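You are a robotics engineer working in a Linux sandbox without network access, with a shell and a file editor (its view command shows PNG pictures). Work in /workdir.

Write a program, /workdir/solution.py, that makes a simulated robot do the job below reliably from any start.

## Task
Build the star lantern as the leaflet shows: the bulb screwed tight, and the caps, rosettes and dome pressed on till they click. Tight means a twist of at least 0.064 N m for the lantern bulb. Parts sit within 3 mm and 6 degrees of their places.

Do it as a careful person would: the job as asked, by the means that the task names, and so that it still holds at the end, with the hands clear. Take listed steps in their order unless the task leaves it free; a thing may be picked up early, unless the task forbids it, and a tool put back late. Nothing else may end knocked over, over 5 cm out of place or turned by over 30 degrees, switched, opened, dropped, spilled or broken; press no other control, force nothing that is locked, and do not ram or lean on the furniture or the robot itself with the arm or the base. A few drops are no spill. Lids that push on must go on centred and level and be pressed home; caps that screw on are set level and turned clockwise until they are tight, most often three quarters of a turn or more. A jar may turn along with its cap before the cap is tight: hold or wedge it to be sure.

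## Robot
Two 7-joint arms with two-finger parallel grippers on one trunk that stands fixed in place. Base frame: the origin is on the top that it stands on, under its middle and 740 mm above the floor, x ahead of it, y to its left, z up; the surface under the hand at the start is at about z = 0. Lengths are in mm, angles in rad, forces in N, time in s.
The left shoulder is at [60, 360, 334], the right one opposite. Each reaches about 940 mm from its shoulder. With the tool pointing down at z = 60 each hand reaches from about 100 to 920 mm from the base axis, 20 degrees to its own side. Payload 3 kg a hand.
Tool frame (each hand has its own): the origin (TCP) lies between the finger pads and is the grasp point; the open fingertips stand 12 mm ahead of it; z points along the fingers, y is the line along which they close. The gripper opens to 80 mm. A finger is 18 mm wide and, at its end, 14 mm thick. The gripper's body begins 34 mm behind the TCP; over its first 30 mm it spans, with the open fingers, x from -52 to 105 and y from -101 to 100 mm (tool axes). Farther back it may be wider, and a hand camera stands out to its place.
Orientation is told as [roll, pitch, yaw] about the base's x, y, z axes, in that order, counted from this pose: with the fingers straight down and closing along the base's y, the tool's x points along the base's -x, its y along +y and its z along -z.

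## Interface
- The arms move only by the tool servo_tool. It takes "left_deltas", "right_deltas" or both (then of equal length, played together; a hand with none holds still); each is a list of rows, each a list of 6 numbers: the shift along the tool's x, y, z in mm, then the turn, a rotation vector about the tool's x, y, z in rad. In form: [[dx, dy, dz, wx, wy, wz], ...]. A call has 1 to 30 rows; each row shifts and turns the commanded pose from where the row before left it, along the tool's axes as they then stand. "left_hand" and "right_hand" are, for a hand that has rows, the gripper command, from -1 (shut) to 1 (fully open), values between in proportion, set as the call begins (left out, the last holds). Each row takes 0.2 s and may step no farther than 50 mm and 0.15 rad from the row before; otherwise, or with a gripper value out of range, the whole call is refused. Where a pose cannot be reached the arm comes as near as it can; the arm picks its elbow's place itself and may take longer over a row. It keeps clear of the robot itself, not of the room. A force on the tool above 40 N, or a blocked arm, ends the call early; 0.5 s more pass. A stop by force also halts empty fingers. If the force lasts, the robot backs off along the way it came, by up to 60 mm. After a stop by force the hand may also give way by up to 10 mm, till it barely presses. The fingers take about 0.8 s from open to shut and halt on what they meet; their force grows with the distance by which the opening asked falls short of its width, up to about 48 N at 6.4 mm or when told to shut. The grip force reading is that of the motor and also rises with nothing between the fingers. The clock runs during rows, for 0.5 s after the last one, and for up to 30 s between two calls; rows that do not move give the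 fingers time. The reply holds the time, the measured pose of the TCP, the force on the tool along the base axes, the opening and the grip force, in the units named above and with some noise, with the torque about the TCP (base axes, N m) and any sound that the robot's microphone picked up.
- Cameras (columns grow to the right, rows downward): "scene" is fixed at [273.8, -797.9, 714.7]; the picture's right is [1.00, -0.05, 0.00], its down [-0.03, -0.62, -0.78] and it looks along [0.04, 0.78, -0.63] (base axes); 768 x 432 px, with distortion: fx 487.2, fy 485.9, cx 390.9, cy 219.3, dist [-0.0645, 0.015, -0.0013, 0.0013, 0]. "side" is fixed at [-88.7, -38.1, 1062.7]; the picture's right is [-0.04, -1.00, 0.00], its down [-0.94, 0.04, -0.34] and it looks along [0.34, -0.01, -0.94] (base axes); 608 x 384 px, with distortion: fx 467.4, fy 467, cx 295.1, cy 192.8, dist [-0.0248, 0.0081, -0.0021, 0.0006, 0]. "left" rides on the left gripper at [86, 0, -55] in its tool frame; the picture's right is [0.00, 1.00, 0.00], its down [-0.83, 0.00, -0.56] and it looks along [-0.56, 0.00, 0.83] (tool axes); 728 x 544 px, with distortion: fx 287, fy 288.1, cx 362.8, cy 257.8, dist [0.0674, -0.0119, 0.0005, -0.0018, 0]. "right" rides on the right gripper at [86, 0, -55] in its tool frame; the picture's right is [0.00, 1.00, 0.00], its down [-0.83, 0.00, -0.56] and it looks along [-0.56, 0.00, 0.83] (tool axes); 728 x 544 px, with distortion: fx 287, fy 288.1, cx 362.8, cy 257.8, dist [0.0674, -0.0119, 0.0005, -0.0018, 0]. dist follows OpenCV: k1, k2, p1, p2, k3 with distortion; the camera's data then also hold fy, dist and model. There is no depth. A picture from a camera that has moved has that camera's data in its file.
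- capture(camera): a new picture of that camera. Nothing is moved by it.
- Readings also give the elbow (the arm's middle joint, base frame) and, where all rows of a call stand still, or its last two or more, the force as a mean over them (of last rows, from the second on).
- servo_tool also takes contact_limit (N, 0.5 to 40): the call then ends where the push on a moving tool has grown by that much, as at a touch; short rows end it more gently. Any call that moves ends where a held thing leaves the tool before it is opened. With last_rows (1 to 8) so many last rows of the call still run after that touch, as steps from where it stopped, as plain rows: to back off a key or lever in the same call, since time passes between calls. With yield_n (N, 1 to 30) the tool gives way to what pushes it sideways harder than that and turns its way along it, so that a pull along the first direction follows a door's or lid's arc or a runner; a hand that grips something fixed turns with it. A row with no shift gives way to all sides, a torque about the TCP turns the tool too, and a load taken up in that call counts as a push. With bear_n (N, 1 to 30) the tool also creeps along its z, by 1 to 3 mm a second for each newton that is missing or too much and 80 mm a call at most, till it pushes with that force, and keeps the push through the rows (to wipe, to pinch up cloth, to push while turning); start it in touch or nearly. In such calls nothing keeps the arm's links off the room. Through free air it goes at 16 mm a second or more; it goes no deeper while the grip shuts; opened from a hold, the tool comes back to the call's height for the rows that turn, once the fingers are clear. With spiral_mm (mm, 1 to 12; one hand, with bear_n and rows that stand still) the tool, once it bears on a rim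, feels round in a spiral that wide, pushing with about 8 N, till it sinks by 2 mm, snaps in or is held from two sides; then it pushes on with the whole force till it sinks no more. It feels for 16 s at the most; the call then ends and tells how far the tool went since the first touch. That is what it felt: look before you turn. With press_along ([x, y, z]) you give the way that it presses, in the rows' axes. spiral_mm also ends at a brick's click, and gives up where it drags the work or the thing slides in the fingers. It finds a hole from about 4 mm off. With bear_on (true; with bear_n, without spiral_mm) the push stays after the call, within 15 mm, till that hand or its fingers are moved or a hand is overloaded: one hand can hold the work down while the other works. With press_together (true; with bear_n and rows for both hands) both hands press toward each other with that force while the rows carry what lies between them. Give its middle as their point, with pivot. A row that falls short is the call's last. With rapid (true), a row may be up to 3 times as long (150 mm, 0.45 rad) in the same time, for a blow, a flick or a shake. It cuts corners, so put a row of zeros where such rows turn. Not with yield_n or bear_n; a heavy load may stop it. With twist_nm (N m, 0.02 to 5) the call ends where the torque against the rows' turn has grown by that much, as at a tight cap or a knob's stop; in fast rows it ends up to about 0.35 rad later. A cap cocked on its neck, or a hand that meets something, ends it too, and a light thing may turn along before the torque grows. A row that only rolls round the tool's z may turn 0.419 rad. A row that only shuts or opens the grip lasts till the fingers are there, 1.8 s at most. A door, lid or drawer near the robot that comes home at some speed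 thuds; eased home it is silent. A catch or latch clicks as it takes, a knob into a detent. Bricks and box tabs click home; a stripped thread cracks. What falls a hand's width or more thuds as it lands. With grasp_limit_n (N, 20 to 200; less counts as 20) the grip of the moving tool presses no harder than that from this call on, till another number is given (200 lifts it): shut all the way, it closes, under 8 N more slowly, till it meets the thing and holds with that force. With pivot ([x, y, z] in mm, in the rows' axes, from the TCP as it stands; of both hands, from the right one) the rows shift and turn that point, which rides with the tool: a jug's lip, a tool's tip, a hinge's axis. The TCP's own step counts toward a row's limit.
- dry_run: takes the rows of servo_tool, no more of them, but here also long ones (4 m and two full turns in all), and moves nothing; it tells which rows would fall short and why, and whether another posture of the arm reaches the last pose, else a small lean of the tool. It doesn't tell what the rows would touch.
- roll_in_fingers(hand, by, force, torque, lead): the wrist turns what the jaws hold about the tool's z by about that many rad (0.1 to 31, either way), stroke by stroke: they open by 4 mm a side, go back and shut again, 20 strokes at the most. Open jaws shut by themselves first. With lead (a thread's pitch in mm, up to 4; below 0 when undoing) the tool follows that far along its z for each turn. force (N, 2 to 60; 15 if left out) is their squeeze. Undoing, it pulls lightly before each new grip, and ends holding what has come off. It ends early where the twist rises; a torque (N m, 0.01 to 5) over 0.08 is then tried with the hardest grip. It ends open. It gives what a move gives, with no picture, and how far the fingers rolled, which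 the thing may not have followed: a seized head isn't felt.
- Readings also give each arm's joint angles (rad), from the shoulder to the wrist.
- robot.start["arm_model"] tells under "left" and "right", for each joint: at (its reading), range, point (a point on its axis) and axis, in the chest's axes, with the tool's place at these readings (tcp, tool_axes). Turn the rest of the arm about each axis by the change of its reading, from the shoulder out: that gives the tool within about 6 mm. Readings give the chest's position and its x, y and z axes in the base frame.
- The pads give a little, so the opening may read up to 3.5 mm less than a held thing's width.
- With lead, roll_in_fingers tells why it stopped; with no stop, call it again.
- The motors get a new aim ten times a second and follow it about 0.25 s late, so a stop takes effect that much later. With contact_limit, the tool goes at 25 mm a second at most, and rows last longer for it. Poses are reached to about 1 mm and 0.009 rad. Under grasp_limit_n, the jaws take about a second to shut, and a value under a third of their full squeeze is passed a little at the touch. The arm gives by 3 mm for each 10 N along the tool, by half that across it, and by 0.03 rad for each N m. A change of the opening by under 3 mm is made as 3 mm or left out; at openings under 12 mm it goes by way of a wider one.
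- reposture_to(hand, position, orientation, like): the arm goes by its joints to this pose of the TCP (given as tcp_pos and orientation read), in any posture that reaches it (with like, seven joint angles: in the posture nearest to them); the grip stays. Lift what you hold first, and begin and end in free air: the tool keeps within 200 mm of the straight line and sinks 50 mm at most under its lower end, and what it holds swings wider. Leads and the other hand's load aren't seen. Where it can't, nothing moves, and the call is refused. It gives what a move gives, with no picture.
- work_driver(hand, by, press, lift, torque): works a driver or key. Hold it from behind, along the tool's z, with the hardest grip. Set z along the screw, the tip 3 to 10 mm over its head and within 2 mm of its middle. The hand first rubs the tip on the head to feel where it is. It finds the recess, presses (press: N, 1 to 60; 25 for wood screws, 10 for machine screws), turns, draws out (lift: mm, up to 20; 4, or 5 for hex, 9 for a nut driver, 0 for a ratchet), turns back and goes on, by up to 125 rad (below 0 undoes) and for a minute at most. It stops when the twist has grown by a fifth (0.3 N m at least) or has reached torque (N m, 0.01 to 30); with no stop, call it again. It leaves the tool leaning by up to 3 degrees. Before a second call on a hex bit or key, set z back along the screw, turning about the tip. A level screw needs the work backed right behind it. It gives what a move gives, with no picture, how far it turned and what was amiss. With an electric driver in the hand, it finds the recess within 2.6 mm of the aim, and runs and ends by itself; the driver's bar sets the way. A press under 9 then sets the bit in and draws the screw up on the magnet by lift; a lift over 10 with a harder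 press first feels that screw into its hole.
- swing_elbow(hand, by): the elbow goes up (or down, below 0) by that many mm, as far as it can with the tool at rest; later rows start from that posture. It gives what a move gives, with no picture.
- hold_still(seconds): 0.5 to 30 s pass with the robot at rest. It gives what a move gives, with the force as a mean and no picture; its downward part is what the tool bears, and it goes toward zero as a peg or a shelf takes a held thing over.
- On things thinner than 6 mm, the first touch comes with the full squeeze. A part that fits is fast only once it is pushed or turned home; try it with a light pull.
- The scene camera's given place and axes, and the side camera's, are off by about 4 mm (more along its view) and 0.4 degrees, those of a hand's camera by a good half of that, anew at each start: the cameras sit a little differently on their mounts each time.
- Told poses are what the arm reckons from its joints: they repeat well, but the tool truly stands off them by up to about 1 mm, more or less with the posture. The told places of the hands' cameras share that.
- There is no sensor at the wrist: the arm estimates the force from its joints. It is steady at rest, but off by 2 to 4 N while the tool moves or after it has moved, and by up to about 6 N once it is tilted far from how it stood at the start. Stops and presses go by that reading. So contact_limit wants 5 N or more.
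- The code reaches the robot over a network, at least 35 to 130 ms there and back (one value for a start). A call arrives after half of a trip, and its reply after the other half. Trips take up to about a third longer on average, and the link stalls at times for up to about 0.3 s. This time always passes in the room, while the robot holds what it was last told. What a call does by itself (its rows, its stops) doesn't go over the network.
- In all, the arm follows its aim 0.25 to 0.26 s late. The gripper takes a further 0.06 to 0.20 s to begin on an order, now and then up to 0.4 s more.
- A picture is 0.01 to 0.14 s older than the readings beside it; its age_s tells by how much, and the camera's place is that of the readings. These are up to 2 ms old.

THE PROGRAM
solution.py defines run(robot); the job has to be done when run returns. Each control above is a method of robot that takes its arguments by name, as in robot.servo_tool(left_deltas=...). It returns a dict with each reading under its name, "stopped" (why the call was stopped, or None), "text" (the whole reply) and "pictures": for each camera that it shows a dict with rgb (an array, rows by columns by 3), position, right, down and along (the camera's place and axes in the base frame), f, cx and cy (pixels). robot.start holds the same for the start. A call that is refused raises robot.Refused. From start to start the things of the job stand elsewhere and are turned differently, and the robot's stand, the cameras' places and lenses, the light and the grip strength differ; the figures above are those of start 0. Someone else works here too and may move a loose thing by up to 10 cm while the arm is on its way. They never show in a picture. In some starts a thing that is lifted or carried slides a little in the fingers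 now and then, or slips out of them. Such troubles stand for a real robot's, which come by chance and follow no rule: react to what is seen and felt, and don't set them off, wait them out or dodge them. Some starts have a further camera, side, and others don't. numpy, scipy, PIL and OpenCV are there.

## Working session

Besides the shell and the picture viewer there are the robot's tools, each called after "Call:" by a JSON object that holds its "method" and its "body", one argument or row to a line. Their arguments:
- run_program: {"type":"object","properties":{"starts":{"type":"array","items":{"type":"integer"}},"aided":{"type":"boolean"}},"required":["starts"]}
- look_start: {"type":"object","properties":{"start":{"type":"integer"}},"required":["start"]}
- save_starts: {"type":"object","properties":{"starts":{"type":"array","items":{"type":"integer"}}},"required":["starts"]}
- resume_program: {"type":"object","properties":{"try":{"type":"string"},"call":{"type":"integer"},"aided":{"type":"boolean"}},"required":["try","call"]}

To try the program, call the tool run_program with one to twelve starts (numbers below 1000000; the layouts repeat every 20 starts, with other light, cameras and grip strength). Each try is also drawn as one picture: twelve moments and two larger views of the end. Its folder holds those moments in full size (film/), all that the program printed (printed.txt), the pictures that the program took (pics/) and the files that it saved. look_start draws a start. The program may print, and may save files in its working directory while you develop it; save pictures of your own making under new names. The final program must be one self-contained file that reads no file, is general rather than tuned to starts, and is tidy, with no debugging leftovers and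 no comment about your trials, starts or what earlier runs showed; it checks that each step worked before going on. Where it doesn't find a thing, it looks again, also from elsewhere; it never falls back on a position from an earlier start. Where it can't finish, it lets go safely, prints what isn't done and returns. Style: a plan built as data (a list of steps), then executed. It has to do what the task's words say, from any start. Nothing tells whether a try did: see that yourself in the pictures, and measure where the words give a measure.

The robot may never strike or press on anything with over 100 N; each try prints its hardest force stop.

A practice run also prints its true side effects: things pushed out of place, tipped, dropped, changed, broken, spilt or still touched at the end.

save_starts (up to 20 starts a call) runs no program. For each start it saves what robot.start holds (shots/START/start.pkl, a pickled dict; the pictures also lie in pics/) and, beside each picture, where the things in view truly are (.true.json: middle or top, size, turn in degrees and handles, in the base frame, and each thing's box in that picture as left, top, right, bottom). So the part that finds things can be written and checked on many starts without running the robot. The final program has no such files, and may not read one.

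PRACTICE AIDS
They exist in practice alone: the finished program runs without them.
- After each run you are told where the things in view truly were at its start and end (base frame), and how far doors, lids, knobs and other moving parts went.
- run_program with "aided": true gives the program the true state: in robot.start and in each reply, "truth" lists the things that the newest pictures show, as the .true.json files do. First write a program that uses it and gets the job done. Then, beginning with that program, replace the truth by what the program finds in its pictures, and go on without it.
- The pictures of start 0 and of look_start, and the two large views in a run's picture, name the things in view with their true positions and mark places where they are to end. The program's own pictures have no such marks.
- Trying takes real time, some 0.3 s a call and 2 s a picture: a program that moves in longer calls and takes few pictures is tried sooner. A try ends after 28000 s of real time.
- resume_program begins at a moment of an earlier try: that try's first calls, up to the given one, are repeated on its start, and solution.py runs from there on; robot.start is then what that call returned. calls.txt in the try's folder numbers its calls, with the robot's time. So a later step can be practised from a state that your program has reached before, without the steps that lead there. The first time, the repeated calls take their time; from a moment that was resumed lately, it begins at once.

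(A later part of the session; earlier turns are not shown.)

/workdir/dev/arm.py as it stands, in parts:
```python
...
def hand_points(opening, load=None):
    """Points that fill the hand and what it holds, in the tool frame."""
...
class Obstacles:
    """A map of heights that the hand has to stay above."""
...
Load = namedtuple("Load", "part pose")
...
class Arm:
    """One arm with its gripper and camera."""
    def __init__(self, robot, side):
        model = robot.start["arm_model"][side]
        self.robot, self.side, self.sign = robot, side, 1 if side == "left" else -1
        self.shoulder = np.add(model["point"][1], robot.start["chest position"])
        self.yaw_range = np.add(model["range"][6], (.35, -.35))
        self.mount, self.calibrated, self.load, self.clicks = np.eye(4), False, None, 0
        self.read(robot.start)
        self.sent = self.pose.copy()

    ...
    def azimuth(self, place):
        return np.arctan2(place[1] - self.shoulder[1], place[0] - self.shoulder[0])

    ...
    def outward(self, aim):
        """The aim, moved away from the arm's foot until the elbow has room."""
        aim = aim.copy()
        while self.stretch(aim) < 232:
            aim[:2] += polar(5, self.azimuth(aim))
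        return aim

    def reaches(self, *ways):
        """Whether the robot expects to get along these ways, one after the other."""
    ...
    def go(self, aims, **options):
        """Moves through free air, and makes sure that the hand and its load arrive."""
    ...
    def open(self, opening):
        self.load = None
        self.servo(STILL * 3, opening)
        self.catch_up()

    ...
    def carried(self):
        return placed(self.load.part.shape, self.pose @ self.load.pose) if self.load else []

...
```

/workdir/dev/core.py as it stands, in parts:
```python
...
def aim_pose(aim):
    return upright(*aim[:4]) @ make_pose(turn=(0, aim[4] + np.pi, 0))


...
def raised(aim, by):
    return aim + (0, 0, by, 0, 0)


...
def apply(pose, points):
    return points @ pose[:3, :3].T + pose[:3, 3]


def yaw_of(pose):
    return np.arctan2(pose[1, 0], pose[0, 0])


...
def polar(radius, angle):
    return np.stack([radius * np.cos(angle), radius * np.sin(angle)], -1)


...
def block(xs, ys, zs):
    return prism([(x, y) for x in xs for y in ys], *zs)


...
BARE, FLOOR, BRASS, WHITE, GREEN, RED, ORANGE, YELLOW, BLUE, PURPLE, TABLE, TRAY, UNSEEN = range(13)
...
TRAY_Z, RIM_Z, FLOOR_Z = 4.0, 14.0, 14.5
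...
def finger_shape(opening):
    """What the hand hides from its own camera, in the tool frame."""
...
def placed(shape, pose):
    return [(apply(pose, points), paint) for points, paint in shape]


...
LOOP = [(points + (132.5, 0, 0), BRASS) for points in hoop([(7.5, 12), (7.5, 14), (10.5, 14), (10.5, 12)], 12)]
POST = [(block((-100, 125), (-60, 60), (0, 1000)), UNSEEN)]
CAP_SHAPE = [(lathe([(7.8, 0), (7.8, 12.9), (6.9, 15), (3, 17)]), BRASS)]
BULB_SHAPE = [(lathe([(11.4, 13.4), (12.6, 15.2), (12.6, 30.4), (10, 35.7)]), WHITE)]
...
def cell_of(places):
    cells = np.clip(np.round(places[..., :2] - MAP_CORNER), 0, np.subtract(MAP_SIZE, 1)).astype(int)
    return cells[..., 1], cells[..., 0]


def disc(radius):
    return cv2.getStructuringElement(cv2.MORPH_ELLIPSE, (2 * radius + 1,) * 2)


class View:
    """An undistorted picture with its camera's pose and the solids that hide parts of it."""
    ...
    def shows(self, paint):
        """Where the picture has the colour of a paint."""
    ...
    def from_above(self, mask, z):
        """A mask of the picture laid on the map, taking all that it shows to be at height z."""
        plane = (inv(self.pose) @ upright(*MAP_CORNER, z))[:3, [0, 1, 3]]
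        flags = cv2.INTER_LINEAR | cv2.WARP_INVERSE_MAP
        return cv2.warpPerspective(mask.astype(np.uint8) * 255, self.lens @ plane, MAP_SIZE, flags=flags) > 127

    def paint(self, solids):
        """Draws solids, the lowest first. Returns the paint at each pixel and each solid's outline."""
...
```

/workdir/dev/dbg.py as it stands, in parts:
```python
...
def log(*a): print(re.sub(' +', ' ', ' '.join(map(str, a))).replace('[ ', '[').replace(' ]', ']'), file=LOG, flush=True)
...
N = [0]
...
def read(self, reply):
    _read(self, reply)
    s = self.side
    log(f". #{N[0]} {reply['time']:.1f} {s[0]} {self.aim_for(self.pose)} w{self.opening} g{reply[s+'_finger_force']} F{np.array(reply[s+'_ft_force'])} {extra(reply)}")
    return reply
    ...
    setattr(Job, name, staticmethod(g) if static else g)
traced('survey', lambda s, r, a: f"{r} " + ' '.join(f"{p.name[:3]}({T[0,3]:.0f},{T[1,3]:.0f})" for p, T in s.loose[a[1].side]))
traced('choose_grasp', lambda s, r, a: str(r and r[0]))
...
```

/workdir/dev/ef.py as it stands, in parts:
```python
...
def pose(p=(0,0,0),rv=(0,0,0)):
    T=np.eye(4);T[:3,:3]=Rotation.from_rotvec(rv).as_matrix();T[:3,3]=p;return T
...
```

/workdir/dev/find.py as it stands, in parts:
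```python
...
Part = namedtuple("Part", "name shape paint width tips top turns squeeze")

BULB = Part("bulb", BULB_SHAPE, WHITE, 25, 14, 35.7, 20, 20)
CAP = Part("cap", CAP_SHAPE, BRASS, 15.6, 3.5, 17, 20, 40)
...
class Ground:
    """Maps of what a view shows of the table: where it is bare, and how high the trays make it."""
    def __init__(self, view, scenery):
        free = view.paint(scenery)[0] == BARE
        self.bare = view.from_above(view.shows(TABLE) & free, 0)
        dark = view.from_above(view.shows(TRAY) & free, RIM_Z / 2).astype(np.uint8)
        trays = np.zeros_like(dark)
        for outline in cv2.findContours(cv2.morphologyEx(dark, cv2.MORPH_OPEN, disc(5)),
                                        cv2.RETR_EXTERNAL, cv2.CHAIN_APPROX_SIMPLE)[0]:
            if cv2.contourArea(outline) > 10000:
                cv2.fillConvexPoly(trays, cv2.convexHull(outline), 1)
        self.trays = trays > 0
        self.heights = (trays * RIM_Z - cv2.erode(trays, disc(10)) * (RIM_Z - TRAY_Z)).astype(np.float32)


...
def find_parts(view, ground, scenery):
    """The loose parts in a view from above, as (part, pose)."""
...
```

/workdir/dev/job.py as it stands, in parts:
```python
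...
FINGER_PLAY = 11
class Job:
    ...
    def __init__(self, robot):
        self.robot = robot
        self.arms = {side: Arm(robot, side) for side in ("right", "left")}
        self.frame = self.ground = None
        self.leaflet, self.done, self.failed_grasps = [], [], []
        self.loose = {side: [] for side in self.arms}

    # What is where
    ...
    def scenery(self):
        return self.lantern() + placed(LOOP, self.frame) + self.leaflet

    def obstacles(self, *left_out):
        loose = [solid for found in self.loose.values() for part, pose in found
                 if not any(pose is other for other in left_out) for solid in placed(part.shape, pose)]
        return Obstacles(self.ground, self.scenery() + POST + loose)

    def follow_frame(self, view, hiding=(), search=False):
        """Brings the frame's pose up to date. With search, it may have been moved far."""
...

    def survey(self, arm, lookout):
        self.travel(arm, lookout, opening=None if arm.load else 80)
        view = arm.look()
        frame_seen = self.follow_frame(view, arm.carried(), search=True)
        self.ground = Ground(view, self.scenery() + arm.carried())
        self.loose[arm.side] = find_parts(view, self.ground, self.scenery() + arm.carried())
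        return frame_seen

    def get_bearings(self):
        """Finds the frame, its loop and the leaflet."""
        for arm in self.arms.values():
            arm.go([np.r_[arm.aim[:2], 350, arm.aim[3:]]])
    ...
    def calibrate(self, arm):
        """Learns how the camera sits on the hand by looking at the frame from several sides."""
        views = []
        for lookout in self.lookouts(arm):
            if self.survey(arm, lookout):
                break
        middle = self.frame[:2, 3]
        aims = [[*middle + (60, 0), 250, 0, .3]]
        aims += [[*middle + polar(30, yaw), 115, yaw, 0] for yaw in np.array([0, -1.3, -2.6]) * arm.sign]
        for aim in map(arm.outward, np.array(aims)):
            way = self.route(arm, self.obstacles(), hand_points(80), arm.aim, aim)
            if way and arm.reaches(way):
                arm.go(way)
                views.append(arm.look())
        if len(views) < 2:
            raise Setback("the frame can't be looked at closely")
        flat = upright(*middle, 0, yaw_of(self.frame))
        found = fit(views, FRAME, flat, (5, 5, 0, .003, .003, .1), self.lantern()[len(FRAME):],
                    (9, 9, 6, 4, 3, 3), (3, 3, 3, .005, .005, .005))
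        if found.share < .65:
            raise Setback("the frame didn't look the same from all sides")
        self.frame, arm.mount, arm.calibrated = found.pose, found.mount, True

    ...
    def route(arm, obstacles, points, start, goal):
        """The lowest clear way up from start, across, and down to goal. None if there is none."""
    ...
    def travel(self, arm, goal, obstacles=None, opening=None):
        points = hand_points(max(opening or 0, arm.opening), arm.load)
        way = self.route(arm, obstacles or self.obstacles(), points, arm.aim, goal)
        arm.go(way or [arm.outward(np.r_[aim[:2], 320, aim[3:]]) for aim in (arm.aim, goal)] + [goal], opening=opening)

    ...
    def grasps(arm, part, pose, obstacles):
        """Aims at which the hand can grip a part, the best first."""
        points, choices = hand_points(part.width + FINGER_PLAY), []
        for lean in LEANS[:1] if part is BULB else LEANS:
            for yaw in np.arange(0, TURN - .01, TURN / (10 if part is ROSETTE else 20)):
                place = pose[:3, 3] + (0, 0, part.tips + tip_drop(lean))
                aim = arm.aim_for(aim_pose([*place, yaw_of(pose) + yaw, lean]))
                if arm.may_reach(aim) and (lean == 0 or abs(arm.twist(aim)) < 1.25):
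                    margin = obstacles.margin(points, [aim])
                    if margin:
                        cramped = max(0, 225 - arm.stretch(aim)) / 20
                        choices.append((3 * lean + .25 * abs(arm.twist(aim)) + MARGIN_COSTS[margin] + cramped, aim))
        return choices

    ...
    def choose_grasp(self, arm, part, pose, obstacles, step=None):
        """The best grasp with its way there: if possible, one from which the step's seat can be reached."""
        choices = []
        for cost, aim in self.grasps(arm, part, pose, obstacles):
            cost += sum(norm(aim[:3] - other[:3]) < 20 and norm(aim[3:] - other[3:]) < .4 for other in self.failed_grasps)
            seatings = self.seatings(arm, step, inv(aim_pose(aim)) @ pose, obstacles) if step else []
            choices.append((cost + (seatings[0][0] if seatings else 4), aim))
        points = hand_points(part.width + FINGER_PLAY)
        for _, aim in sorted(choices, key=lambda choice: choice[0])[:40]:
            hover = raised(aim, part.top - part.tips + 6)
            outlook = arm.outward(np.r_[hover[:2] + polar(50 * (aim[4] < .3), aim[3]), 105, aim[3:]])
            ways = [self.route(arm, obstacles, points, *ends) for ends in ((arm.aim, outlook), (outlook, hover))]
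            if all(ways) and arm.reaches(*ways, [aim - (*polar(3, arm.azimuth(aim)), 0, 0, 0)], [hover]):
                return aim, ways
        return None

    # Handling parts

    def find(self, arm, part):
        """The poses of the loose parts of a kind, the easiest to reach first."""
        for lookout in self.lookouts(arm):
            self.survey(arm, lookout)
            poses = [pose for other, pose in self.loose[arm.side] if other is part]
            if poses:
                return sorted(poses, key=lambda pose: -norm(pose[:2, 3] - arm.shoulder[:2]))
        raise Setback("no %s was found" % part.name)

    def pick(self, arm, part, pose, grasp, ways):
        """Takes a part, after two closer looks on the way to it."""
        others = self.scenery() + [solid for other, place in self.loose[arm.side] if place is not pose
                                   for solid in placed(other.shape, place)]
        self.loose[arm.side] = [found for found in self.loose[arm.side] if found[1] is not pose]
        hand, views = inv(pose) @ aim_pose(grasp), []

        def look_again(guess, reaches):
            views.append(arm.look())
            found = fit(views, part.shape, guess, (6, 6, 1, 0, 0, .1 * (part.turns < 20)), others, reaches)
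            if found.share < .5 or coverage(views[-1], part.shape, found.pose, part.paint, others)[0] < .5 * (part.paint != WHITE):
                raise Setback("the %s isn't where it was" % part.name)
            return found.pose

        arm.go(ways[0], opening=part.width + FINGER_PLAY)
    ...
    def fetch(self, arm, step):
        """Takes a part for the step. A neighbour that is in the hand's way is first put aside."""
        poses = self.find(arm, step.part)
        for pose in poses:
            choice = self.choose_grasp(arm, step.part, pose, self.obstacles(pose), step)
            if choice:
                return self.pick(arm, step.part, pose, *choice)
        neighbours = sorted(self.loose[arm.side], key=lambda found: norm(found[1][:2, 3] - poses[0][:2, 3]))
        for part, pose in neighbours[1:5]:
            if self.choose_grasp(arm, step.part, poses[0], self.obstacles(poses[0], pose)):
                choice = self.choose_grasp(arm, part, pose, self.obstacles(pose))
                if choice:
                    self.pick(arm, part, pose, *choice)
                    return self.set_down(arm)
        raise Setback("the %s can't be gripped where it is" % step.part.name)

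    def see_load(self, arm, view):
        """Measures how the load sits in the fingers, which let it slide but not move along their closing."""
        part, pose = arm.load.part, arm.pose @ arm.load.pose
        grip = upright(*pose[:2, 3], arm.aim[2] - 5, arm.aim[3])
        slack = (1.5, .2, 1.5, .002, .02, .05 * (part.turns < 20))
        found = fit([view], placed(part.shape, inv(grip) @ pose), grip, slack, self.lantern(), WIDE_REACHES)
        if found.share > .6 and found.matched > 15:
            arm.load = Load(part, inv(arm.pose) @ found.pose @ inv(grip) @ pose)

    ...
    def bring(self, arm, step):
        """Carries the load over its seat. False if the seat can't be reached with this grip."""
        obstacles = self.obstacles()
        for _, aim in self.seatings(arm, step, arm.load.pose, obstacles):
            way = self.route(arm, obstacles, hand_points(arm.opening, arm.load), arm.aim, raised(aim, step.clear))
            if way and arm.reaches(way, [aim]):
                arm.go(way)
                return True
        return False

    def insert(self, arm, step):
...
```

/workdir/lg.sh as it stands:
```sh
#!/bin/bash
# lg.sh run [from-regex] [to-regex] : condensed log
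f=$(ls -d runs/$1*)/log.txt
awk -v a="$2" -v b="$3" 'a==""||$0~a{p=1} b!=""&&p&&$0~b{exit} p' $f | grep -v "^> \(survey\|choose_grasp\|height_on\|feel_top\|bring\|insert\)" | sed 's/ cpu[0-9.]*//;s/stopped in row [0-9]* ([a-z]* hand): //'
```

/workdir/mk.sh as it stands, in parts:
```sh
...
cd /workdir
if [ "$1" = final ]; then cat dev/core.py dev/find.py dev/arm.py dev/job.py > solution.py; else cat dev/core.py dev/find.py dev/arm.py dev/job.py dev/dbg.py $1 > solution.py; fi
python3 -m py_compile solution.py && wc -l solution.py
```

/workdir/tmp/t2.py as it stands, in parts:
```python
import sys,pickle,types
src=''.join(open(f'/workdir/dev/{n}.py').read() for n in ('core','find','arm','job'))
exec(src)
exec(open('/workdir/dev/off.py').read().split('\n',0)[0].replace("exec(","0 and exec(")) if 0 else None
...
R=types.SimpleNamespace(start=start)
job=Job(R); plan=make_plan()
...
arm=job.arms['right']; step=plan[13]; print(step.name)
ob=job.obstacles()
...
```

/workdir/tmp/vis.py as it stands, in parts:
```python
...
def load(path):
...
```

View /workdir/tmp/v.png

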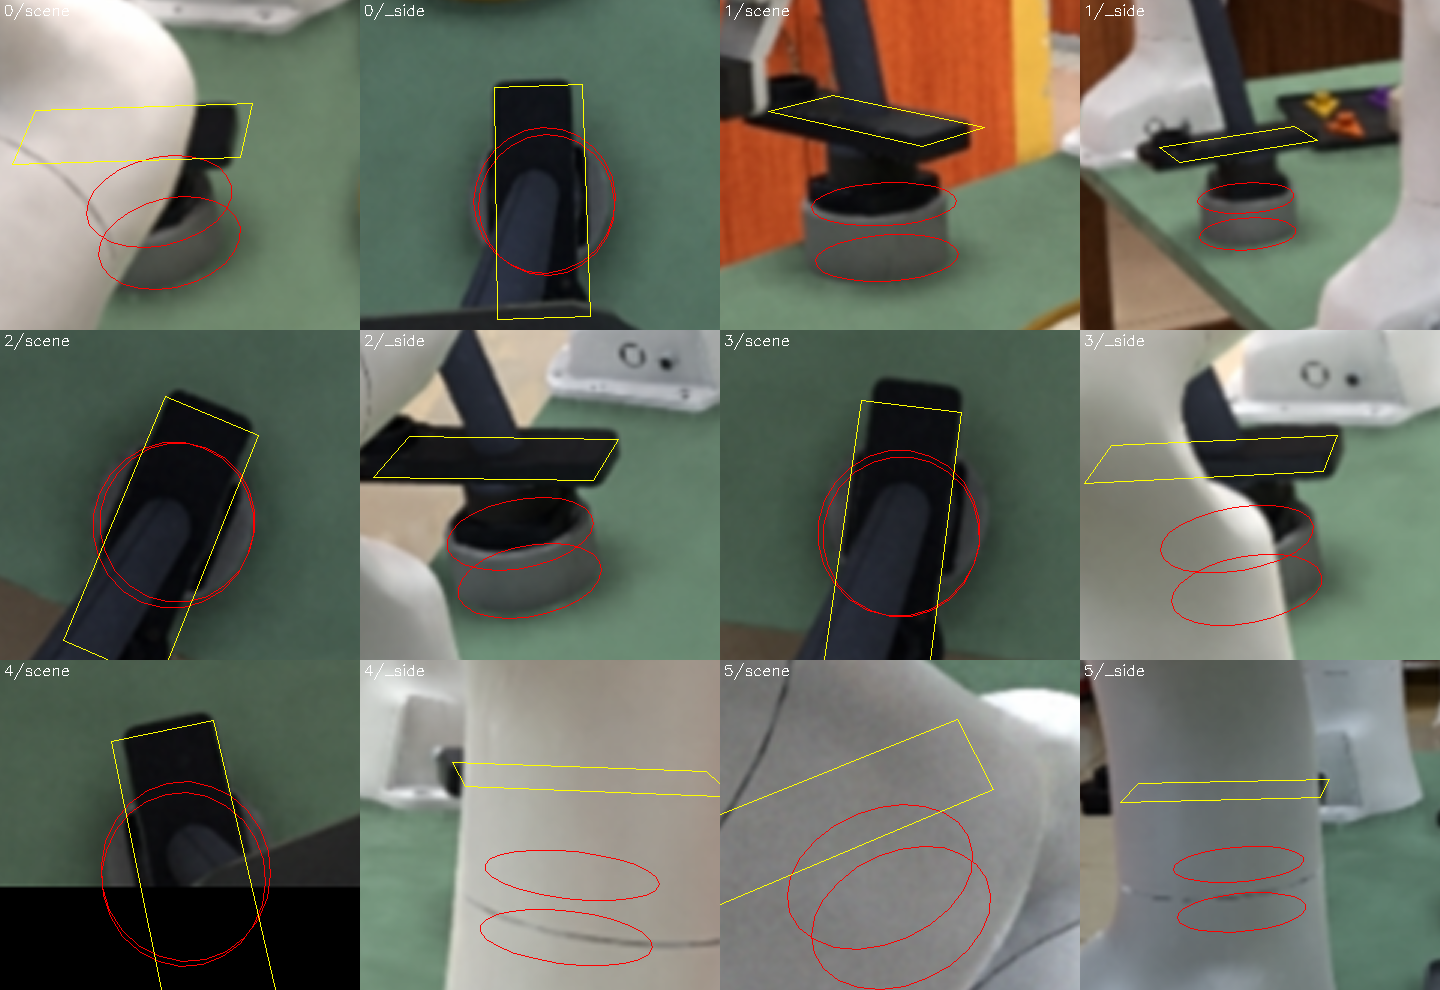

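```bash
cd /workdir && python3 -c "
import json
t=json.load(open('shots/1/pics/000_scene.true.json'))
print(type(t)); 
for x in (t if isinstance(t,list) else t.get('things',t)): print(x)
" | cut -c1-330 | head -22; ./lg.sh 011 | grep "see_load\|feel_top\|height_on" | cut -c1-150 | head -50
```

```text
<class 'dict'>
{'name': 'lantern frame', 'centre': [331.0, -36.0, 22.0], 'size': [252.0, 269.0, 43.0], 'yaw': -89.0, 'tilt': 0, 'foot_top_z': [0.0, 43.0], 'box': [341, 240, 488, 307]}
{'name': 'red star point', 'centre': [403.0, 227.0, 14.0], 'size': [68.0, 46.0, 20.0], 'yaw': -91.0, 'tilt': 0, 'foot_top_z': [4.0, 24.0], 'box': [512, 229, 538, 245]}
{'name': 'yellow star point', 'centre': [253.0, 369.0, 14.0], 'size': [68.0, 46.0, 20.0], 'yaw': -109.0, 'tilt': 0, 'foot_top_z': [4.0, 24.0], 'box': [487, 201, 504, 212]}
{'name': 'blue star point', 'centre': [422.0, 330.0, 14.0], 'size': [68.0, 46.0, 20.0], 'yaw': -96.0, 'tilt': 0, 'foot_top_z': [4.0, 24.0], 'box': [541, 218, 556, 234]}
{'name': 'orange star point', 'centre': [242.0, 260.0, 14.0], 'size': [68.0, 46.0, 20.0], 'yaw': -87.0, 'tilt': 0, 'foot_top_z': [4.0, 24.0], 'box': [452, 211, 474, 226]}
{'name': 'purple star point', 'centre': [337.0, 352.0, 14.0], 'size': [68.0, 46.0, 20.0], 'yaw': -106.0, 'tilt': 0, 'foot_top_z': [4.0, 24.0], 'box': [506, 209, 534, 223]}
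{'name': 'brass cap', 'centre': [277.0, -254.0, 13.0], 'size': [16.0, 16.0, 17.0], 'yaw': -85.0, 'tilt': 0, 'foot_top_z': [4.0, 21.0], 'box': [299, 302, 310, 316]}
{'name': 'brass cap', 'centre': [230.0, -294.0, 13.0], 'size': [16.0, 16.0, 17.0], 'yaw': -85.0, 'tilt': 0, 'foot_top_z': [4.0, 21.0], 'box': [258, 304, 270, 317]}
{'name': 'brass cap', 'centre': [281.0, -329.0, 13.0], 'size': [16.0, 16.0, 17.0], 'yaw': -85.0, 'tilt': 0, 'foot_top_z': [4.0, 21.0], 'box': [263, 323, 274, 337]}
{'name': 'brass cap', 'centre': [238.0, -373.0, 13.0], 'size': [16.0, 16.0, 17.0], 'yaw': -85.0, 'tilt': 0, 'foot_top_z': [4.0, 21.0], 'box': [217, 326, 230, 341]}
{'name': 'brass cap', 'centre': [291.0, -404.0, 13.0], 'size': [16.0, 16.0, 17.0], 'yaw': -85.0, 'tilt': 0, 'foot_top_z': [4.0, 21.0], 'box': [223, 347, 237, 364]}
{'name': 'green rosette', 'centre': [411.0, -245.0, 14.0], 'size': [41.0, 41.0, 20.0], 'yaw': -85.0, 'tilt': 0, 'foot_top_z': [4.0, 24.0], 'box': [365, 322, 395, 347]}
{'name': 'green rosette', 'centre': [420.0, -314.0, 14.0], 'size': [41.0, 41.0, 20.0], 'yaw': -68.0, 'tilt': 0, 'foot_top_z': [4.0, 24.0], 'box': [335, 344, 369, 373]}
{'name': 'green rosette', 'centre': [342.0, -253.0, 14.0], 'size': [41.0, 41.0, 20.0], 'yaw': -51.0, 'tilt': 0, 'foot_top_z': [4.0, 24.0], 'box': [323, 310, 352, 333]}
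{'name': 'green rosette', 'centre': [346.0, -323.0, 14.0], 'size': [41.0, 41.0, 20.0], 'yaw': -34.0, 'tilt': 0, 'foot_top_z': [4.0, 24.0], 'box': [289, 330, 322, 356]}
{'name': 'green rosette', 'centre': [355.0, -393.0, 14.0], 'size': [41.0, 41.0, 20.0], 'yaw': -17.0, 'tilt': 0, 'foot_top_z': [4.0, 24.0], 'box': [252, 354, 287, 384]}
~ #37 see_load [320.71 -36.08 66.87 0. -0. 55.25] d[-0.23 -0.01 -0.52 0. -0. 0.] n14 s0.88
< height_on_seat [0.19 -0.55 6.12 -0.22 -0.02 -179.97]
< feel_top 2.4
~ #80 see_load [380.6 -36.34 62.08 -0.07 -0.18 -52.45] d[0.04 -0.24 -1.05 0.02 -0.19 0.12] n34 s0.94
< height_on_seat [0.44 -0.32 -1.3 0.01 -0.1 0.23]
~ #99 see_load [276.62 -6.36 61.3 -0.11 -0.17 -70.88] d[1.9 0.05 -1.28 0.01 -0.19 -0.16] n44 s0.86
< height_on_seat [-0.66 0.3 -1.79 -0.14 0.02 -0.06]
~ #118 see_load [341.68 -92.54 62.71 0.07 0.14 -52.97] d[0.48 -0.07 0.22 0. 0.15 -0.44] n43 s0.93
< height_on_seat [0.38 0.22 -1.02 -0.25 0.33 0.02]
~ #157 see_load [276.57 -74.46 62.74 -0.66 -0.66 -89.6] d[1.8 -0.11 -3.49 -0.01 -0.85 -1.03] n36 s0.90
< height_on_seat [0.25 -0.09 -1.85 -0.02 -0.2 -0.23]
~ #194 see_load [339.16 17.28 62.41 -0.3 -0.1 -142.68] d[1.95 0.08 -1.31 0. -0.24 -0.15] n35 s0.69
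< height_on_seat [-0.5 -0.43 24.07 -0.07 0.07 0.07]
~ #203 see_load [339.36 18.48 64.15 -0.57 -0.22 -144.39] d[-0.18 0.14 -0.12 0.02 -0.46 -1.93] n40 s0.77
< height_on_seat [-0.72 0.4 6.58 0.17 0.06 0.06]
< height_on_seat [-0.17 -0.2 -1.95 -0.13 0.11 -0.29]
~ #227 see_load [378.61 -35.74 61.45 -0. 0.01 37.16] d[-0.18 0.03 -0.2 0. 0.01 0.] n6 s0.75
< height_on_seat [-0.04 0.16 0.83 0.36 -0.02 18.24]
~ #251 see_load [337.47 18.89 61.9 0. -0. 55.19] d[0.06 0.01 0.02 0. -0. 0.] n5 s0.83
< height_on_seat [-0.03 -0.55 0.7 -0.09 0.24 35.98]
~ #275 see_load [271.87 -3.07 63.07 -0. 0. 54.9] d[0.03 0.04 -0.01 0. 0. -0.] n7 s0.88
< height_on_seat [-0.09 0.16 0.92 0.09 0.27 -53.76]
~ #300 see_load [273.43 -70.87 63.21 -0.01 0.02 55.05] d[-0.41 0.02 -0.23 0. 0.03 0.] n8 s1.00
< height_on_seat [-0.34 0.21 1.44 -0.04 -0.34 144.1]
~ #324 see_load [339.17 -90.82 63.41 -0. 0.01 36.88] d[-0.01 0.03 -0.01 0. 0.01 -0.] n7 s0.88
< height_on_seat [0.65 0.24 1.2 0.16 -0.59 -35.89]
~ #348 see_load [388.46 16.53 48.18 -0.12 0.26 55.51] d[0.6 0.26 -0.63 0.02 0.27 0.5] n72 s0.81
< height_on_seat [-0.4 -0.25 -0.19 -0.38 0.08 0.06]
~ #370 see_load [291.27 46.43 47.19 -0.26 0.27 91.01] d[1.12 0.42 -0.44 0.01 0.33 0.02] n78 s0.86
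< height_on_seat [0.38 0.03 0.21 0.25 -0.04 144.24]
```

```bash
cd /workdir && python3 - <<'E'
import re
def sub(f,a,b):
    s=open(f).read(); assert s.count(a)==1,(f,a,s.count(a)); open(f,'w').write(s.replace(a,b))
sub('dev/core.py','POST = [(block((-100, 125), (-60, 60), (0, 1000)), UNSEEN)]','POST = [(block((-100, 80), (-55, 55), (0, 1000)), UNSEEN)]')
sub('dev/arm.py','self.yaw_range = np.add(model["range"][6], (.35, -.35))','self.yaw_range = np.sort(np.multiply(model["range"][6], self.sign)) + (.35, -.35)')
J='dev/job.py'
sub(J,'''        self.leaflet, self.done, self.failed_grasps = [], [], []
        self.loose = {side: [] for side in self.arms}
''','''        self.leaflet, self.loose, self.done, self.failed_grasps = [], [], [], []
''')
sub(J,'''    def obstacles(self, *left_out):
        loose = [solid for found in self.loose.values() for part, pose in found
                 if not any(pose is other for other in left_out) for solid in placed(part.shape, pose)]
        return Obstacles(self.ground, self.scenery() + POST + loose)
''','''    def solids(self, *left_out):
        """All that stands on the table, without the loose parts at these poses."""
        return self.scenery() + [solid for part, pose in self.loose if not any(pose is other for other in left_out)
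                                 for solid in placed(part.shape, pose)]

    def obstacles(self, *left_out):
        return Obstacles(self.ground, self.solids(*left_out) + POST)
''')
sub(J,'''    def survey(self, arm, lookout):
        self.travel(arm, lookout, opening=None if arm.load else 80)
        view = arm.look()
        frame_seen = self.follow_frame(view, arm.carried(), search=True)
        self.ground = Ground(view, self.scenery() + arm.carried())
        self.loose[arm.side] = find_parts(view, self.ground, self.scenery() + arm.carried())
        return frame_seen
''','''    def survey(self, arm, lookout):
        """Looks at the table. Returns whether the frame was seen, and the loose parts that were."""
        self.travel(arm, lookout, opening=None if arm.load else 80)
        view = arm.look()
        frame_seen = self.follow_frame(view, arm.carried(), search=True)
        self.ground = Ground(view, self.scenery() + arm.carried())
        found = find_parts(view, self.ground, self.scenery() + arm.carried())
        self.loose = found + [(part, pose) for part, pose in self.loose if not self.ground.seen[cell_of(pose[:2, 3])]
                              and all(norm(pose[:2, 3] - other[:2, 3]) > 20 for _, other in found)]
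        return frame_seen, found
''')
sub(J,'''            if self.survey(arm, lookout):
                break''','''            if self.survey(arm, lookout)[0]:
                break''')
sub(J,'''"""Aims at which the hand can grip a part, the best first."""''','''"""Aims at which the hand can grip a part, as (cost, aim)."""''')
sub(J,'''        choices = []
        for cost, aim in self.grasps(arm, part, pose, obstacles):
            cost += sum(norm(aim[:3] - other[:3]) < 20 and norm(aim[3:] - other[3:]) < .4 for other in self.failed_grasps)
            seatings = self.seatings(arm, step, inv(aim_pose(aim)) @ pose, obstacles) if step else []
            choices.append((cost + (seatings[0][0] if seatings else 4), aim))
        points = hand_points(part.width + FINGER_PLAY)
        for _, aim in sorted(choices, key=lambda choice: choice[0])[:40]:
            hover = raised(aim, part.top - part.tips + 6)
            outlook = arm.outward(np.r_[hover[:2] + polar(50 * (aim[4] < .3), aim[3]), 105, aim[3:]])
            ways = [self.route(arm, obstacles, points, *ends) for ends in ((arm.aim, outlook), (outlook, hover))]
            if all(ways) and arm.reaches(*ways, [aim - (*polar(3, arm.azimuth(aim)), 0, 0, 0)], [hover]):
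                return aim, ways
        return None
''','''        choices = []
        for cost, aim in self.grasps(arm, part, pose, obstacles):
            cost += sum(norm(aim[:3] - other[:3]) < 20 and norm(aim[3:] - other[3:]) < .4 for other in self.failed_grasps)
            choices.append((cost + 4, aim, False))
            seatings = self.seatings(arm, step, inv(aim_pose(aim)) @ pose, obstacles) if step else []
            choices += [(cost + more, aim, True) for more, _ in seatings[:1]]
        points, out_of_reach = hand_points(part.width + FINGER_PLAY), []
        for _, aim, to_seat in sorted(choices, key=lambda choice: choice[0]):
            if len(out_of_reach) < 40 and not any(aim is other for other in out_of_reach):
                hover = raised(aim, part.top - part.tips + 6)
                outlook = arm.outward(np.r_[hover[:2] + polar(50 * (aim[4] < .3), aim[3]), 105, aim[3:]])
                ways = [self.route(arm, obstacles, points, *ends) for ends in ((arm.aim, outlook), (outlook, hover))]
                if not (all(ways) and arm.reaches(*ways, [aim - (*polar(3, arm.azimuth(aim)), 0, 0, 0)], [hover])):
                    out_of_reach.append(aim)
                elif not to_seat or self.way_to_seat(arm, step, Load(part, inv(aim_pose(aim)) @ pose), hover, obstacles):
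                    return aim, ways
        return None

    def way_to_seat(self, arm, step, load, start, obstacles):
        """A way from start to just over the step's seat for a hand with that load. None if there is none."""
        for _, aim in self.seatings(arm, step, load.pose, obstacles)[:6]:
            way = self.route(arm, obstacles, hand_points(load.part.width, load), start, raised(aim, step.clear))
            if way and arm.reaches(way, [aim]):
                return way
        return None
''')
sub(J,'''            self.survey(arm, lookout)
            poses = [pose for other, pose in self.loose[arm.side] if other is part]
''','''            poses = [pose for other, pose in self.survey(arm, lookout)[1] if other is part]
''')
sub(J,'''        others = self.scenery() + [solid for other, place in self.loose[arm.side] if place is not pose
                                   for solid in placed(other.shape, place)]
        self.loose[arm.side] = [found for found in self.loose[arm.side] if found[1] is not pose]
        hand, views = inv(pose) @ aim_pose(grasp), []
''','''        self.loose = [found for found in self.loose if found[1] is not pose]
        others, hand, views = self.solids(), inv(pose) @ aim_pose(grasp), []
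''')
sub(J,"sorted(self.loose[arm.side], key=lambda found","sorted(self.loose, key=lambda found")
sub(J,'''        obstacles = self.obstacles()
        for _, aim in self.seatings(arm, step, arm.load.pose, obstacles):
            way = self.route(arm, obstacles, hand_points(arm.opening, arm.load), arm.aim, raised(aim, step.clear))
            if way and arm.reaches(way, [aim]):
                arm.go(way)
                return True
        return False
''','''        way = self.way_to_seat(arm, step, arm.load, arm.aim, self.obstacles())
        if way:
            arm.go(way)
        return bool(way)
''')
sub(J,"slack = (1.5, .2, 1.5, .002, .02, .05 * (part.turns < 20))","slack = (1.5, .2, 1.5, .002, .02, .05 * (part.turns < 20))")
sub(J,"if found.share > .6 and found.matched > 15:","if False:")
sub('dev/find.py','BULB = Part("bulb", BULB_SHAPE, WHITE, 25, 14, 35.7, 20, 20)','BULB = Part("bulb", BULB_SHAPE, WHITE, 25, 14, 37.8, 20, 20)')
sub('dev/find.py','''        self.bare = view.from_above(view.shows(TABLE) & free, 0)
''','''        self.seen = cv2.erode(view.from_above(view.paint([])[0] == BARE, TRAY_Z).astype(np.uint8), disc(30)) > 0
        self.bare = view.from_above(view.shows(TABLE) & free, 0)
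''')
D='dev/dbg.py'
sub(D,'''f"{r} " + ' '.join(f"{p.name[:3]}({T[0,3]:.0f},{T[1,3]:.0f})" for p, T in s.loose[a[1].side])''','''f"{r[0]} " + ' '.join(f"{p.name[:3]}({T[0,3]:.0f},{T[1,3]:.0f})" for p, T in r[1])''')
open(D,'a').write('''
_shut = Arm.shut
def shut(self, squeeze):
    _shut(self, squeeze); self.look(); log('REF', N[0])
Arm.shut = shut
_look = Arm.look
def look(self):
    reply = self.robot.capture(camera=self.side)
    view = View(reply["pictures"][self.side], self.mount, placed(finger_shape(self.opening), self.pose))
    pickle.dump(dict(side=self.side, pose=self.pose, mount=self.mount, opening=self.opening, load=self.load and (self.load.part.name, self.load.pose), truth=reply.get('truth')), open('look_%03d.pkl' % N[0], 'wb'))
    if self.load and reply.get('truth'):
        P = self.pose @ self.load.pose
        c = apply(P, np.array([[14.6 * (self.load.part.turns == 1), 0, self.load.part.top / 2]]))[0]
        T = reply['truth']; T = T['things'] if isinstance(T, dict) and 'things' in T else T
        try:
            t = min([t for t in T if 'centre' in t], key=lambda t: norm(c - t['centre']))
            if norm(c - t['centre']) < 30: log('T', N[0], t['name'], self.pose[:3, :3].T @ (t['centre'] - c), t['tilt'], t['yaw'], np.degrees(yaw_of(P)).round(1))
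        except Exception as e: log('T?', e, str(T)[:300])
    return view
Arm.look = look
''')
E
./mk.sh; python3 tmp/t2.py 2>&1 | grep -v route
```

```text
1197 solution.py
rosette 3
[234.51 -37.8   35.     3.47  -0.  ] True 287.0 5
[234.51 -37.8   35.     4.1   -0.  ] True 287.0 0
[234.51 -37.8   35.     4.73  -0.  ] False 287.0 9
[234.51 -37.8   35.    -0.93  -0.  ] False 287.0 0
[234.51 -37.8   35.    -0.3   -0.  ] True 287.0 5
[234.51 -37.8   35.     0.33  -0.  ] True 287.0 5
[234.51 -37.8   35.     0.96  -0.  ] True 287.0 0
[234.51 -37.8   35.     1.59  -0.  ] True 287.0 9
[234.51 -37.8   35.     2.22  -0.  ] True 287.0 0
[234.51 -37.8   35.     2.84  -0.  ] True 287.0 5
```

Call:
{"method": "run_program", "body": {
  "starts": [2,5,6,7],
  "aided": true
}}

```text
start 2: the program ran to its end; ended at 903 s after 560 calls; force stops 0; side effects: none; picture: runs/012_start2/film.png
truly, at the start (base frame, mm): lantern frame middle [341.0, 32.0, 22.0], turned -99.0 degrees; red star point middle [389.0, 271.0, 14.0], turned -82.0 degrees; yellow star point middle [219.0, 388.0, 14.0], turned -100.0 degrees; blue star point middle [392.0, 376.0, 14.0], turned -87.0 degrees; orange star point middle [225.0, 278.0, 14.0], turned -78.0 degrees; purple star point middle [305.0, 385.0, 14.0], turned -97.0 degrees; brass cap middle [253.0, -185.0, 13.0], turned -86.0 degrees; brass cap middle [205.0, -223.0, 13.0], turned -86.0 degrees; brass cap middle [255.0, -260.0, 13.0], turned -86.0 degrees; brass cap middle [210.0, -303.0, 13.0], turned -86.0 degrees; brass cap middle [262.0, -335.0, 13.0], turned -86.0 degrees; green rosette middle [388.0, -180.0, 14.0], turned -86.0 degrees; green rosette middle [394.0, -249.0, 14.0], turned -69.0 degrees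; green rosette middle [318.0, -186.0, 14.0], turned -52.0 degrees; green rosette middle [320.0, -256.0, 14.0], turned -35.0 degrees; green rosette middle [327.0, -326.0, 14.0], turned -18.0 degrees
truly, at the end (base frame, mm): lantern frame middle [341.0, 32.0, 22.0], turned -99.0 degrees; red star point middle [405.0, 23.0, 24.0], turned -8.0 degrees; yellow star point middle [365.0, 98.0, 24.0], turned 63.0 degrees; blue star point middle [281.0, 84.0, 24.0], turned 135.0 degrees; orange star point middle [268.0, -1.0, 24.0], turned -153.0 degrees; purple star point middle [344.0, -39.0, 24.0], turned -81.0 degrees; brass cap middle [390.0, 24.0, 43.0], turned -84.0 degrees; brass cap middle [281.0, 6.0, 43.0], turned -70.0 degrees; brass cap middle [359.0, 85.0, 43.0], turned -43.0 degrees; brass cap middle [342.0, -24.0, 43.0], turned -13.0 degrees; brass cap middle [292.0, 74.0, 43.0], turned -41.0 degrees; green rosette middle [409.0, 73.0, 24.0], turned -26.0 degrees; green rosette middle [319.0, 118.0, 24.0], turned -63.0 degrees; green rosette middle [248.0, 46.0, 24.0], turned -27.0 degrees; green rosette middle [294.0, -44.0, 24.0], turned -98.0 degrees; green rosette middle [394.0, -27.0, 24.0], turned -27.0 degrees
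bulb: the bulb can't be gripped where it is
cap 3: the right hand didn't get where it was sent
The lantern is built.

start 5: the program ran to its end; ended at 869 s after 546 calls; force stops 0; side effects: none; picture: runs/012_start5/film.png
truly, at the start (base frame, mm): lantern frame middle [310.0, -4.0, 22.0], turned -89.0 degrees; red star point middle [384.0, 241.0, 14.0], turned -93.0 degrees; yellow star point middle [239.0, 388.0, 14.0], turned -111.0 degrees; blue star point middle [407.0, 344.0, 14.0], turned -98.0 degrees; orange star point middle [224.0, 278.0, 14.0], turned -89.0 degrees; purple star point middle [322.0, 368.0, 14.0], turned -108.0 degrees; brass cap middle [256.0, -208.0, 13.0], turned -89.0 degrees; brass cap middle [206.0, -244.0, 13.0], turned -89.0 degrees; brass cap middle [254.0, -283.0, 13.0], turned -89.0 degrees; brass cap middle [208.0, -324.0, 13.0], turned -89.0 degrees; brass cap middle [259.0, -358.0, 13.0], turned -89.0 degrees; green rosette middle [391.0, -209.0, 14.0], turned -89.0 degrees; green rosette middle [394.0, -279.0, 14.0], turned -72.0 degrees; green rosette middle [321.0, -212.0, 14.0], turned -55.0 degrees; green rosette middle [320.0, -282.0, 14.0], turned -38.0 degrees; green rosette middle [323.0, -352.0, 14.0], turned -21.0 degrees
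truly, at the end (base frame, mm): lantern frame middle [311.0, -6.0, 22.0], turned -89.0 degrees; red star point middle [374.0, -5.0, 24.0], turned 1.0 degrees; yellow star point middle [324.0, 63.0, 24.0], turned 73.0 degrees; blue star point middle [243.0, 35.0, 24.0], turned 145.0 degrees; orange star point middle [244.0, -50.0, 24.0], turned -143.0 degrees; purple star point middle [325.0, -75.0, 24.0], turned -71.0 degrees; brass cap middle [360.0, -5.0, 43.0], turned -75.0 degrees; brass cap middle [256.0, -41.0, 43.0], turned -67.0 degrees; brass cap middle [319.0, 50.0, 43.0], turned -50.0 degrees; brass cap middle [321.0, -61.0, 43.0], turned -73.0 degrees; brass cap middle [255.0, 28.0, 43.0], turned -29.0 degrees; green rosette middle [371.0, 46.0, 24.0], turned -89.0 degrees; green rosette middle [274.0, 76.0, 24.0], turned -54.0 degrees; green rosette middle [216.0, -7.0, 24.0], turned -15.0 degrees; green rosette middle [277.0, -88.0, 24.0], turned -89.0 degrees; green rosette middle [372.0, -55.0, 24.0], turned -18.0 degrees
The lantern is built.

start 6: the program ran to its end; ended at 963 s after 610 calls; force stops 0; side effects: none; picture: runs/012_start6/film.png
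truly, at the start (base frame, mm): lantern frame middle [307.0, -35.0, 22.0], turned -85.0 degrees; red star point middle [395.0, 244.0, 14.0], turned -86.0 degrees; yellow star point middle [232.0, 371.0, 14.0], turned -104.0 degrees; blue star point middle [404.0, 349.0, 14.0], turned -91.0 degrees; orange star point middle [231.0, 261.0, 14.0], turned -82.0 degrees; purple star point middle [317.0, 362.0, 14.0], turned -101.0 degrees; brass cap middle [275.0, -239.0, 13.0], turned -90.0 degrees; brass cap middle [225.0, -274.0, 13.0], turned -90.0 degrees; brass cap middle [273.0, -314.0, 13.0], turned -90.0 degrees; brass cap middle [226.0, -354.0, 13.0], turned -90.0 degrees; brass cap middle [276.0, -389.0, 13.0], turned -90.0 degrees; green rosette middle [410.0, -241.0, 14.0], turned -90.0 degrees; green rosette middle [413.0, -311.0, 14.0], turned -73.0 degrees; green rosette middle [340.0, -243.0, 14.0], turned -56.0 degrees; green rosette middle [339.0, -313.0, 14.0], turned -39.0 degrees; green rosette middle [341.0, -383.0, 14.0], turned -22.0 degrees
truly, at the end (base frame, mm): lantern frame middle [306.0, -37.0, 22.0], turned -85.0 degrees; red star point middle [370.0, -32.0, 24.0], turned 5.0 degrees; yellow star point middle [314.0, 32.0, 24.0], turned 77.0 degrees; blue star point middle [236.0, -1.0, 24.0], turned 148.0 degrees; purple star point middle [326.0, -105.0, 24.0], turned -67.0 degrees; brass cap middle [355.0, -33.0, 43.0], turned -91.0 degrees; brass cap middle [254.0, -76.0, 43.0], turned -52.0 degrees; brass cap middle [248.0, -8.0, 43.0], turned -39.0 degrees; brass cap middle [320.0, -91.0, 43.0], turned -95.0 degrees; brass cap middle [311.0, 19.0, 43.0], turned -19.0 degrees; green rosette middle [363.0, 19.0, 24.0], turned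 -85.0 degrees; green rosette middle [264.0, 42.0, 24.0], turned -50.0 degrees; green rosette middle [212.0, -45.0, 24.0], turned -12.0 degrees; green rosette middle [278.0, -121.0, 24.0], turned -85.0 degrees; green rosette middle [371.0, -82.0, 24.0], turned 95.0 degrees; lantern bulb middle [298.0, -38.0, 34.0], turned -29.0 degrees
dome: no dome was found
dome: no dome was found
dome: the dome isn't where it was
dome: the dome isn't where it was
dome: the dome isn't where it was
Not done: dome

start 7: the program ran to its end; ended at 962 s after 579 calls; force stops 1, the hardest at 40 N; side effects: none; picture: runs/012_start7/film.png
truly, at the start (base frame, mm): lantern frame middle [316.0, -27.0, 22.0], turned -92.0 degrees; red star point middle [412.0, 254.0, 14.0], turned -78.0 degrees; yellow star point middle [233.0, 357.0, 14.0], turned -96.0 degrees; blue star point middle [407.0, 358.0, 14.0], turned -83.0 degrees; orange star point middle [248.0, 248.0, 14.0], turned -74.0 degrees; purple star point middle [319.0, 360.0, 14.0], turned -93.0 degrees; brass cap middle [274.0, -224.0, 13.0], turned -92.0 degrees; brass cap middle [223.0, -257.0, 13.0], turned -92.0 degrees; brass cap middle [268.0, -299.0, 13.0], turned -92.0 degrees; brass cap middle [220.0, -337.0, 13.0], turned -92.0 degrees; brass cap middle [268.0, -374.0, 13.0], turned -92.0 degrees; green rosette middle [409.0, -232.0, 14.0], turned -92.0 degrees; green rosette middle [408.0, -302.0, 14.0], turned -75.0 degrees; green rosette middle [339.0, -232.0, 14.0], turned -58.0 degrees; green rosette middle [334.0, -302.0, 14.0], turned -41.0 degrees; green rosette middle [334.0, -372.0, 14.0], turned -24.0 degrees
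truly, at the end (base frame, mm): lantern frame middle [316.0, -28.0, 22.0], turned -92.0 degrees; red star point middle [380.0, -31.0, 24.0], turned -1.0 degrees; yellow star point middle [331.0, 40.0, 24.0], turned 70.0 degrees; blue star point middle [250.0, 16.0, 24.0], turned 142.0 degrees; orange star point middle [247.0, -69.0, 24.0], turned -145.0 degrees; purple star point middle [328.0, -98.0, 24.0], turned -73.0 degrees; brass cap middle [365.0, -30.0, 43.0], turned -67.0 degrees; brass cap middle [259.0, -61.0, 43.0], turned -68.0 degrees; brass cap middle [327.0, 27.0, 43.0], turned -56.0 degrees; brass cap middle [324.0, -84.0, 43.0], turned -106.0 degrees; brass cap middle [261.0, 8.0, 43.0], turned -38.0 degrees; green rosette middle [378.0, 20.0, 24.0], turned -19.0 degrees; green rosette middle [283.0, 55.0, 24.0], turned -56.0 degrees; green rosette middle [221.0, -25.0, 24.0], turned -19.0 degrees; green rosette middle [278.0, -109.0, 24.0], turned -56.0 degrees; green rosette middle [375.0, -81.0, 24.0], turned -20.0 degrees
dome: no dome was found
The lantern is built.
```

View /workdir/runs/012_start6/film.png

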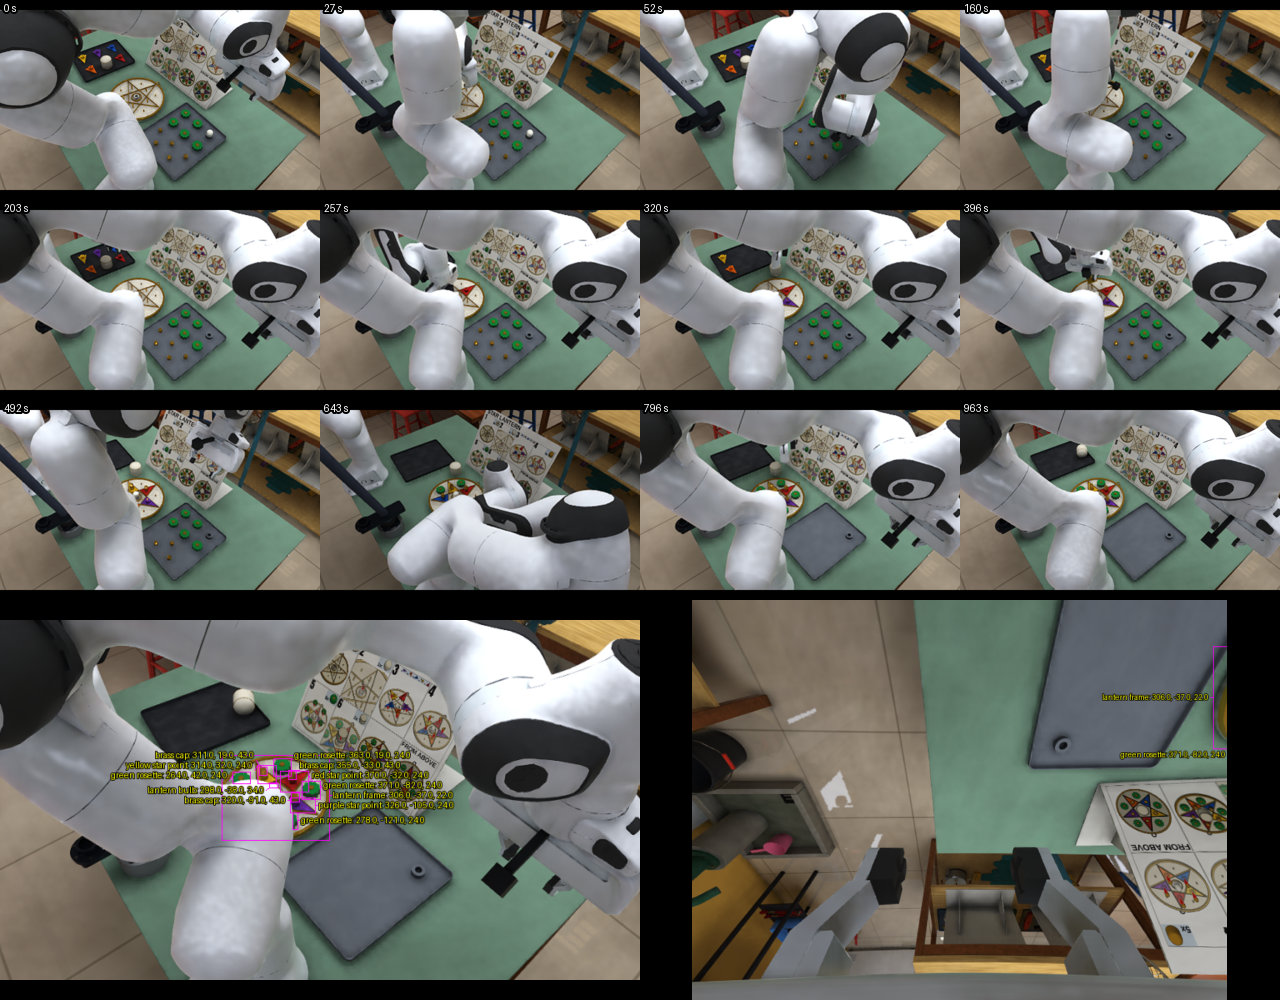

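```bash
cd /workdir; cat > lg.sh <<'E'
#!/bin/bash
# lg.sh run_start [from-regex] [to-regex] : condensed log   (run_start like 012_start5)
f=$(ls -d /workdir/runs/$1* | head -1)/log.txt
awk -v a="$2" -v b="$3" 'a==""||$0~a{p=1} b!=""&&p&&$0~b{exit} p' $f | grep -v "^> \(survey\|choose_grasp\|height_on\|feel_top\|bring\|insert\)" | sed 's/ cpu[0-9.]*//;s/stopped in row [0-9]* ([a-z]* hand): //'
E
for s in 2 5 6 7; do echo == $s; ./lg.sh 012_start$s | grep "^T\|SETB\|^?" | cut -c1-110 | awk '/^T/{if(($0!~/xxx/)){match($0,/\[[^]]*\]/); v=substr($0,RSTART+1,RLENGTH-2); split(v,a," "); if(a[1]^2+a[2]^2+a[3]^2<2.2) next}} {print}'; done
```

```text
== 2
T 48 lantern frame [-2.56 -7.62 16.92] 0 -99.0 153.5
T 173 orange star point [-1.42 -0.1 1.94] 0 -153.0 -152.3
T 176 orange star point [-1.42 0.26 1.25] 0 -153.0 -152.3
! SETBACK pick the right hand didn't get where it was sent
T 552 lantern frame [-1.81 7.77 20.98] 0 -99.0 81.5
== 5
T 42 lantern frame [-5.02 -6.78 17.14] 0 -89.0 36.8
T 171 orange star point [-1.3 -0.01 1.81] 0 -143.0 -142.8
T 174 orange star point [-1.23 -0.11 1.03] 0 -143.0 -142.8
? dry right hand would fall short: row 9 (row 9: the arm would meet the robot's body; short by 17.0 mm and 0.0
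? dry right hand would fall short: row 9 (row 9: the arm would meet the robot's body; short by 18.0 mm and 0.0
? dry right hand would fall short: row 9 (row 9: the arm would meet the robot's body; short by 10.0 mm and 0.0
T 434 green rosette [1.08 -0.11 2.14] 0 -15.0 -161.2
T 539 lantern frame [-10.2 5.15 19.18] 0 -89.0 36.9
== 6
T 43 lantern frame [-4.67 -6.62 16.93] 0 -86.0 -31.3
T 170 orange star point [-1.38 0.5 1.37] 1 -140.0 -139.2
T 173 orange star point [-0.89 -0.07 1.55] 0 -140.0 -139.2
T 209 yellow star point [0.4 0.31 -1.43] 0 77.0 77.2
T 321 brass cap [0.8 0.14 1.26] 0 -53.0 58.5
! SETBACK pick the dome isn't where it was
! SETBACK pick the dome isn't where it was
! SETBACK pick the dome isn't where it was
== 7
T 42 lantern frame [-4.71 -6.7 16.85] 0 -92.0 160.6
T 86 red star point [0.42 -0.81 1.52] 0 -1.0 -1.6
T 132 purple star point [-1.28 -0.03 0.78] 0 -73.0 -73.9
T 172 orange star point [-1.57 0.38 1.17] 0 -145.0 -145.7
T 571 lantern frame [-11.84 5.45 18.84] 0 -92.0 178.5
```

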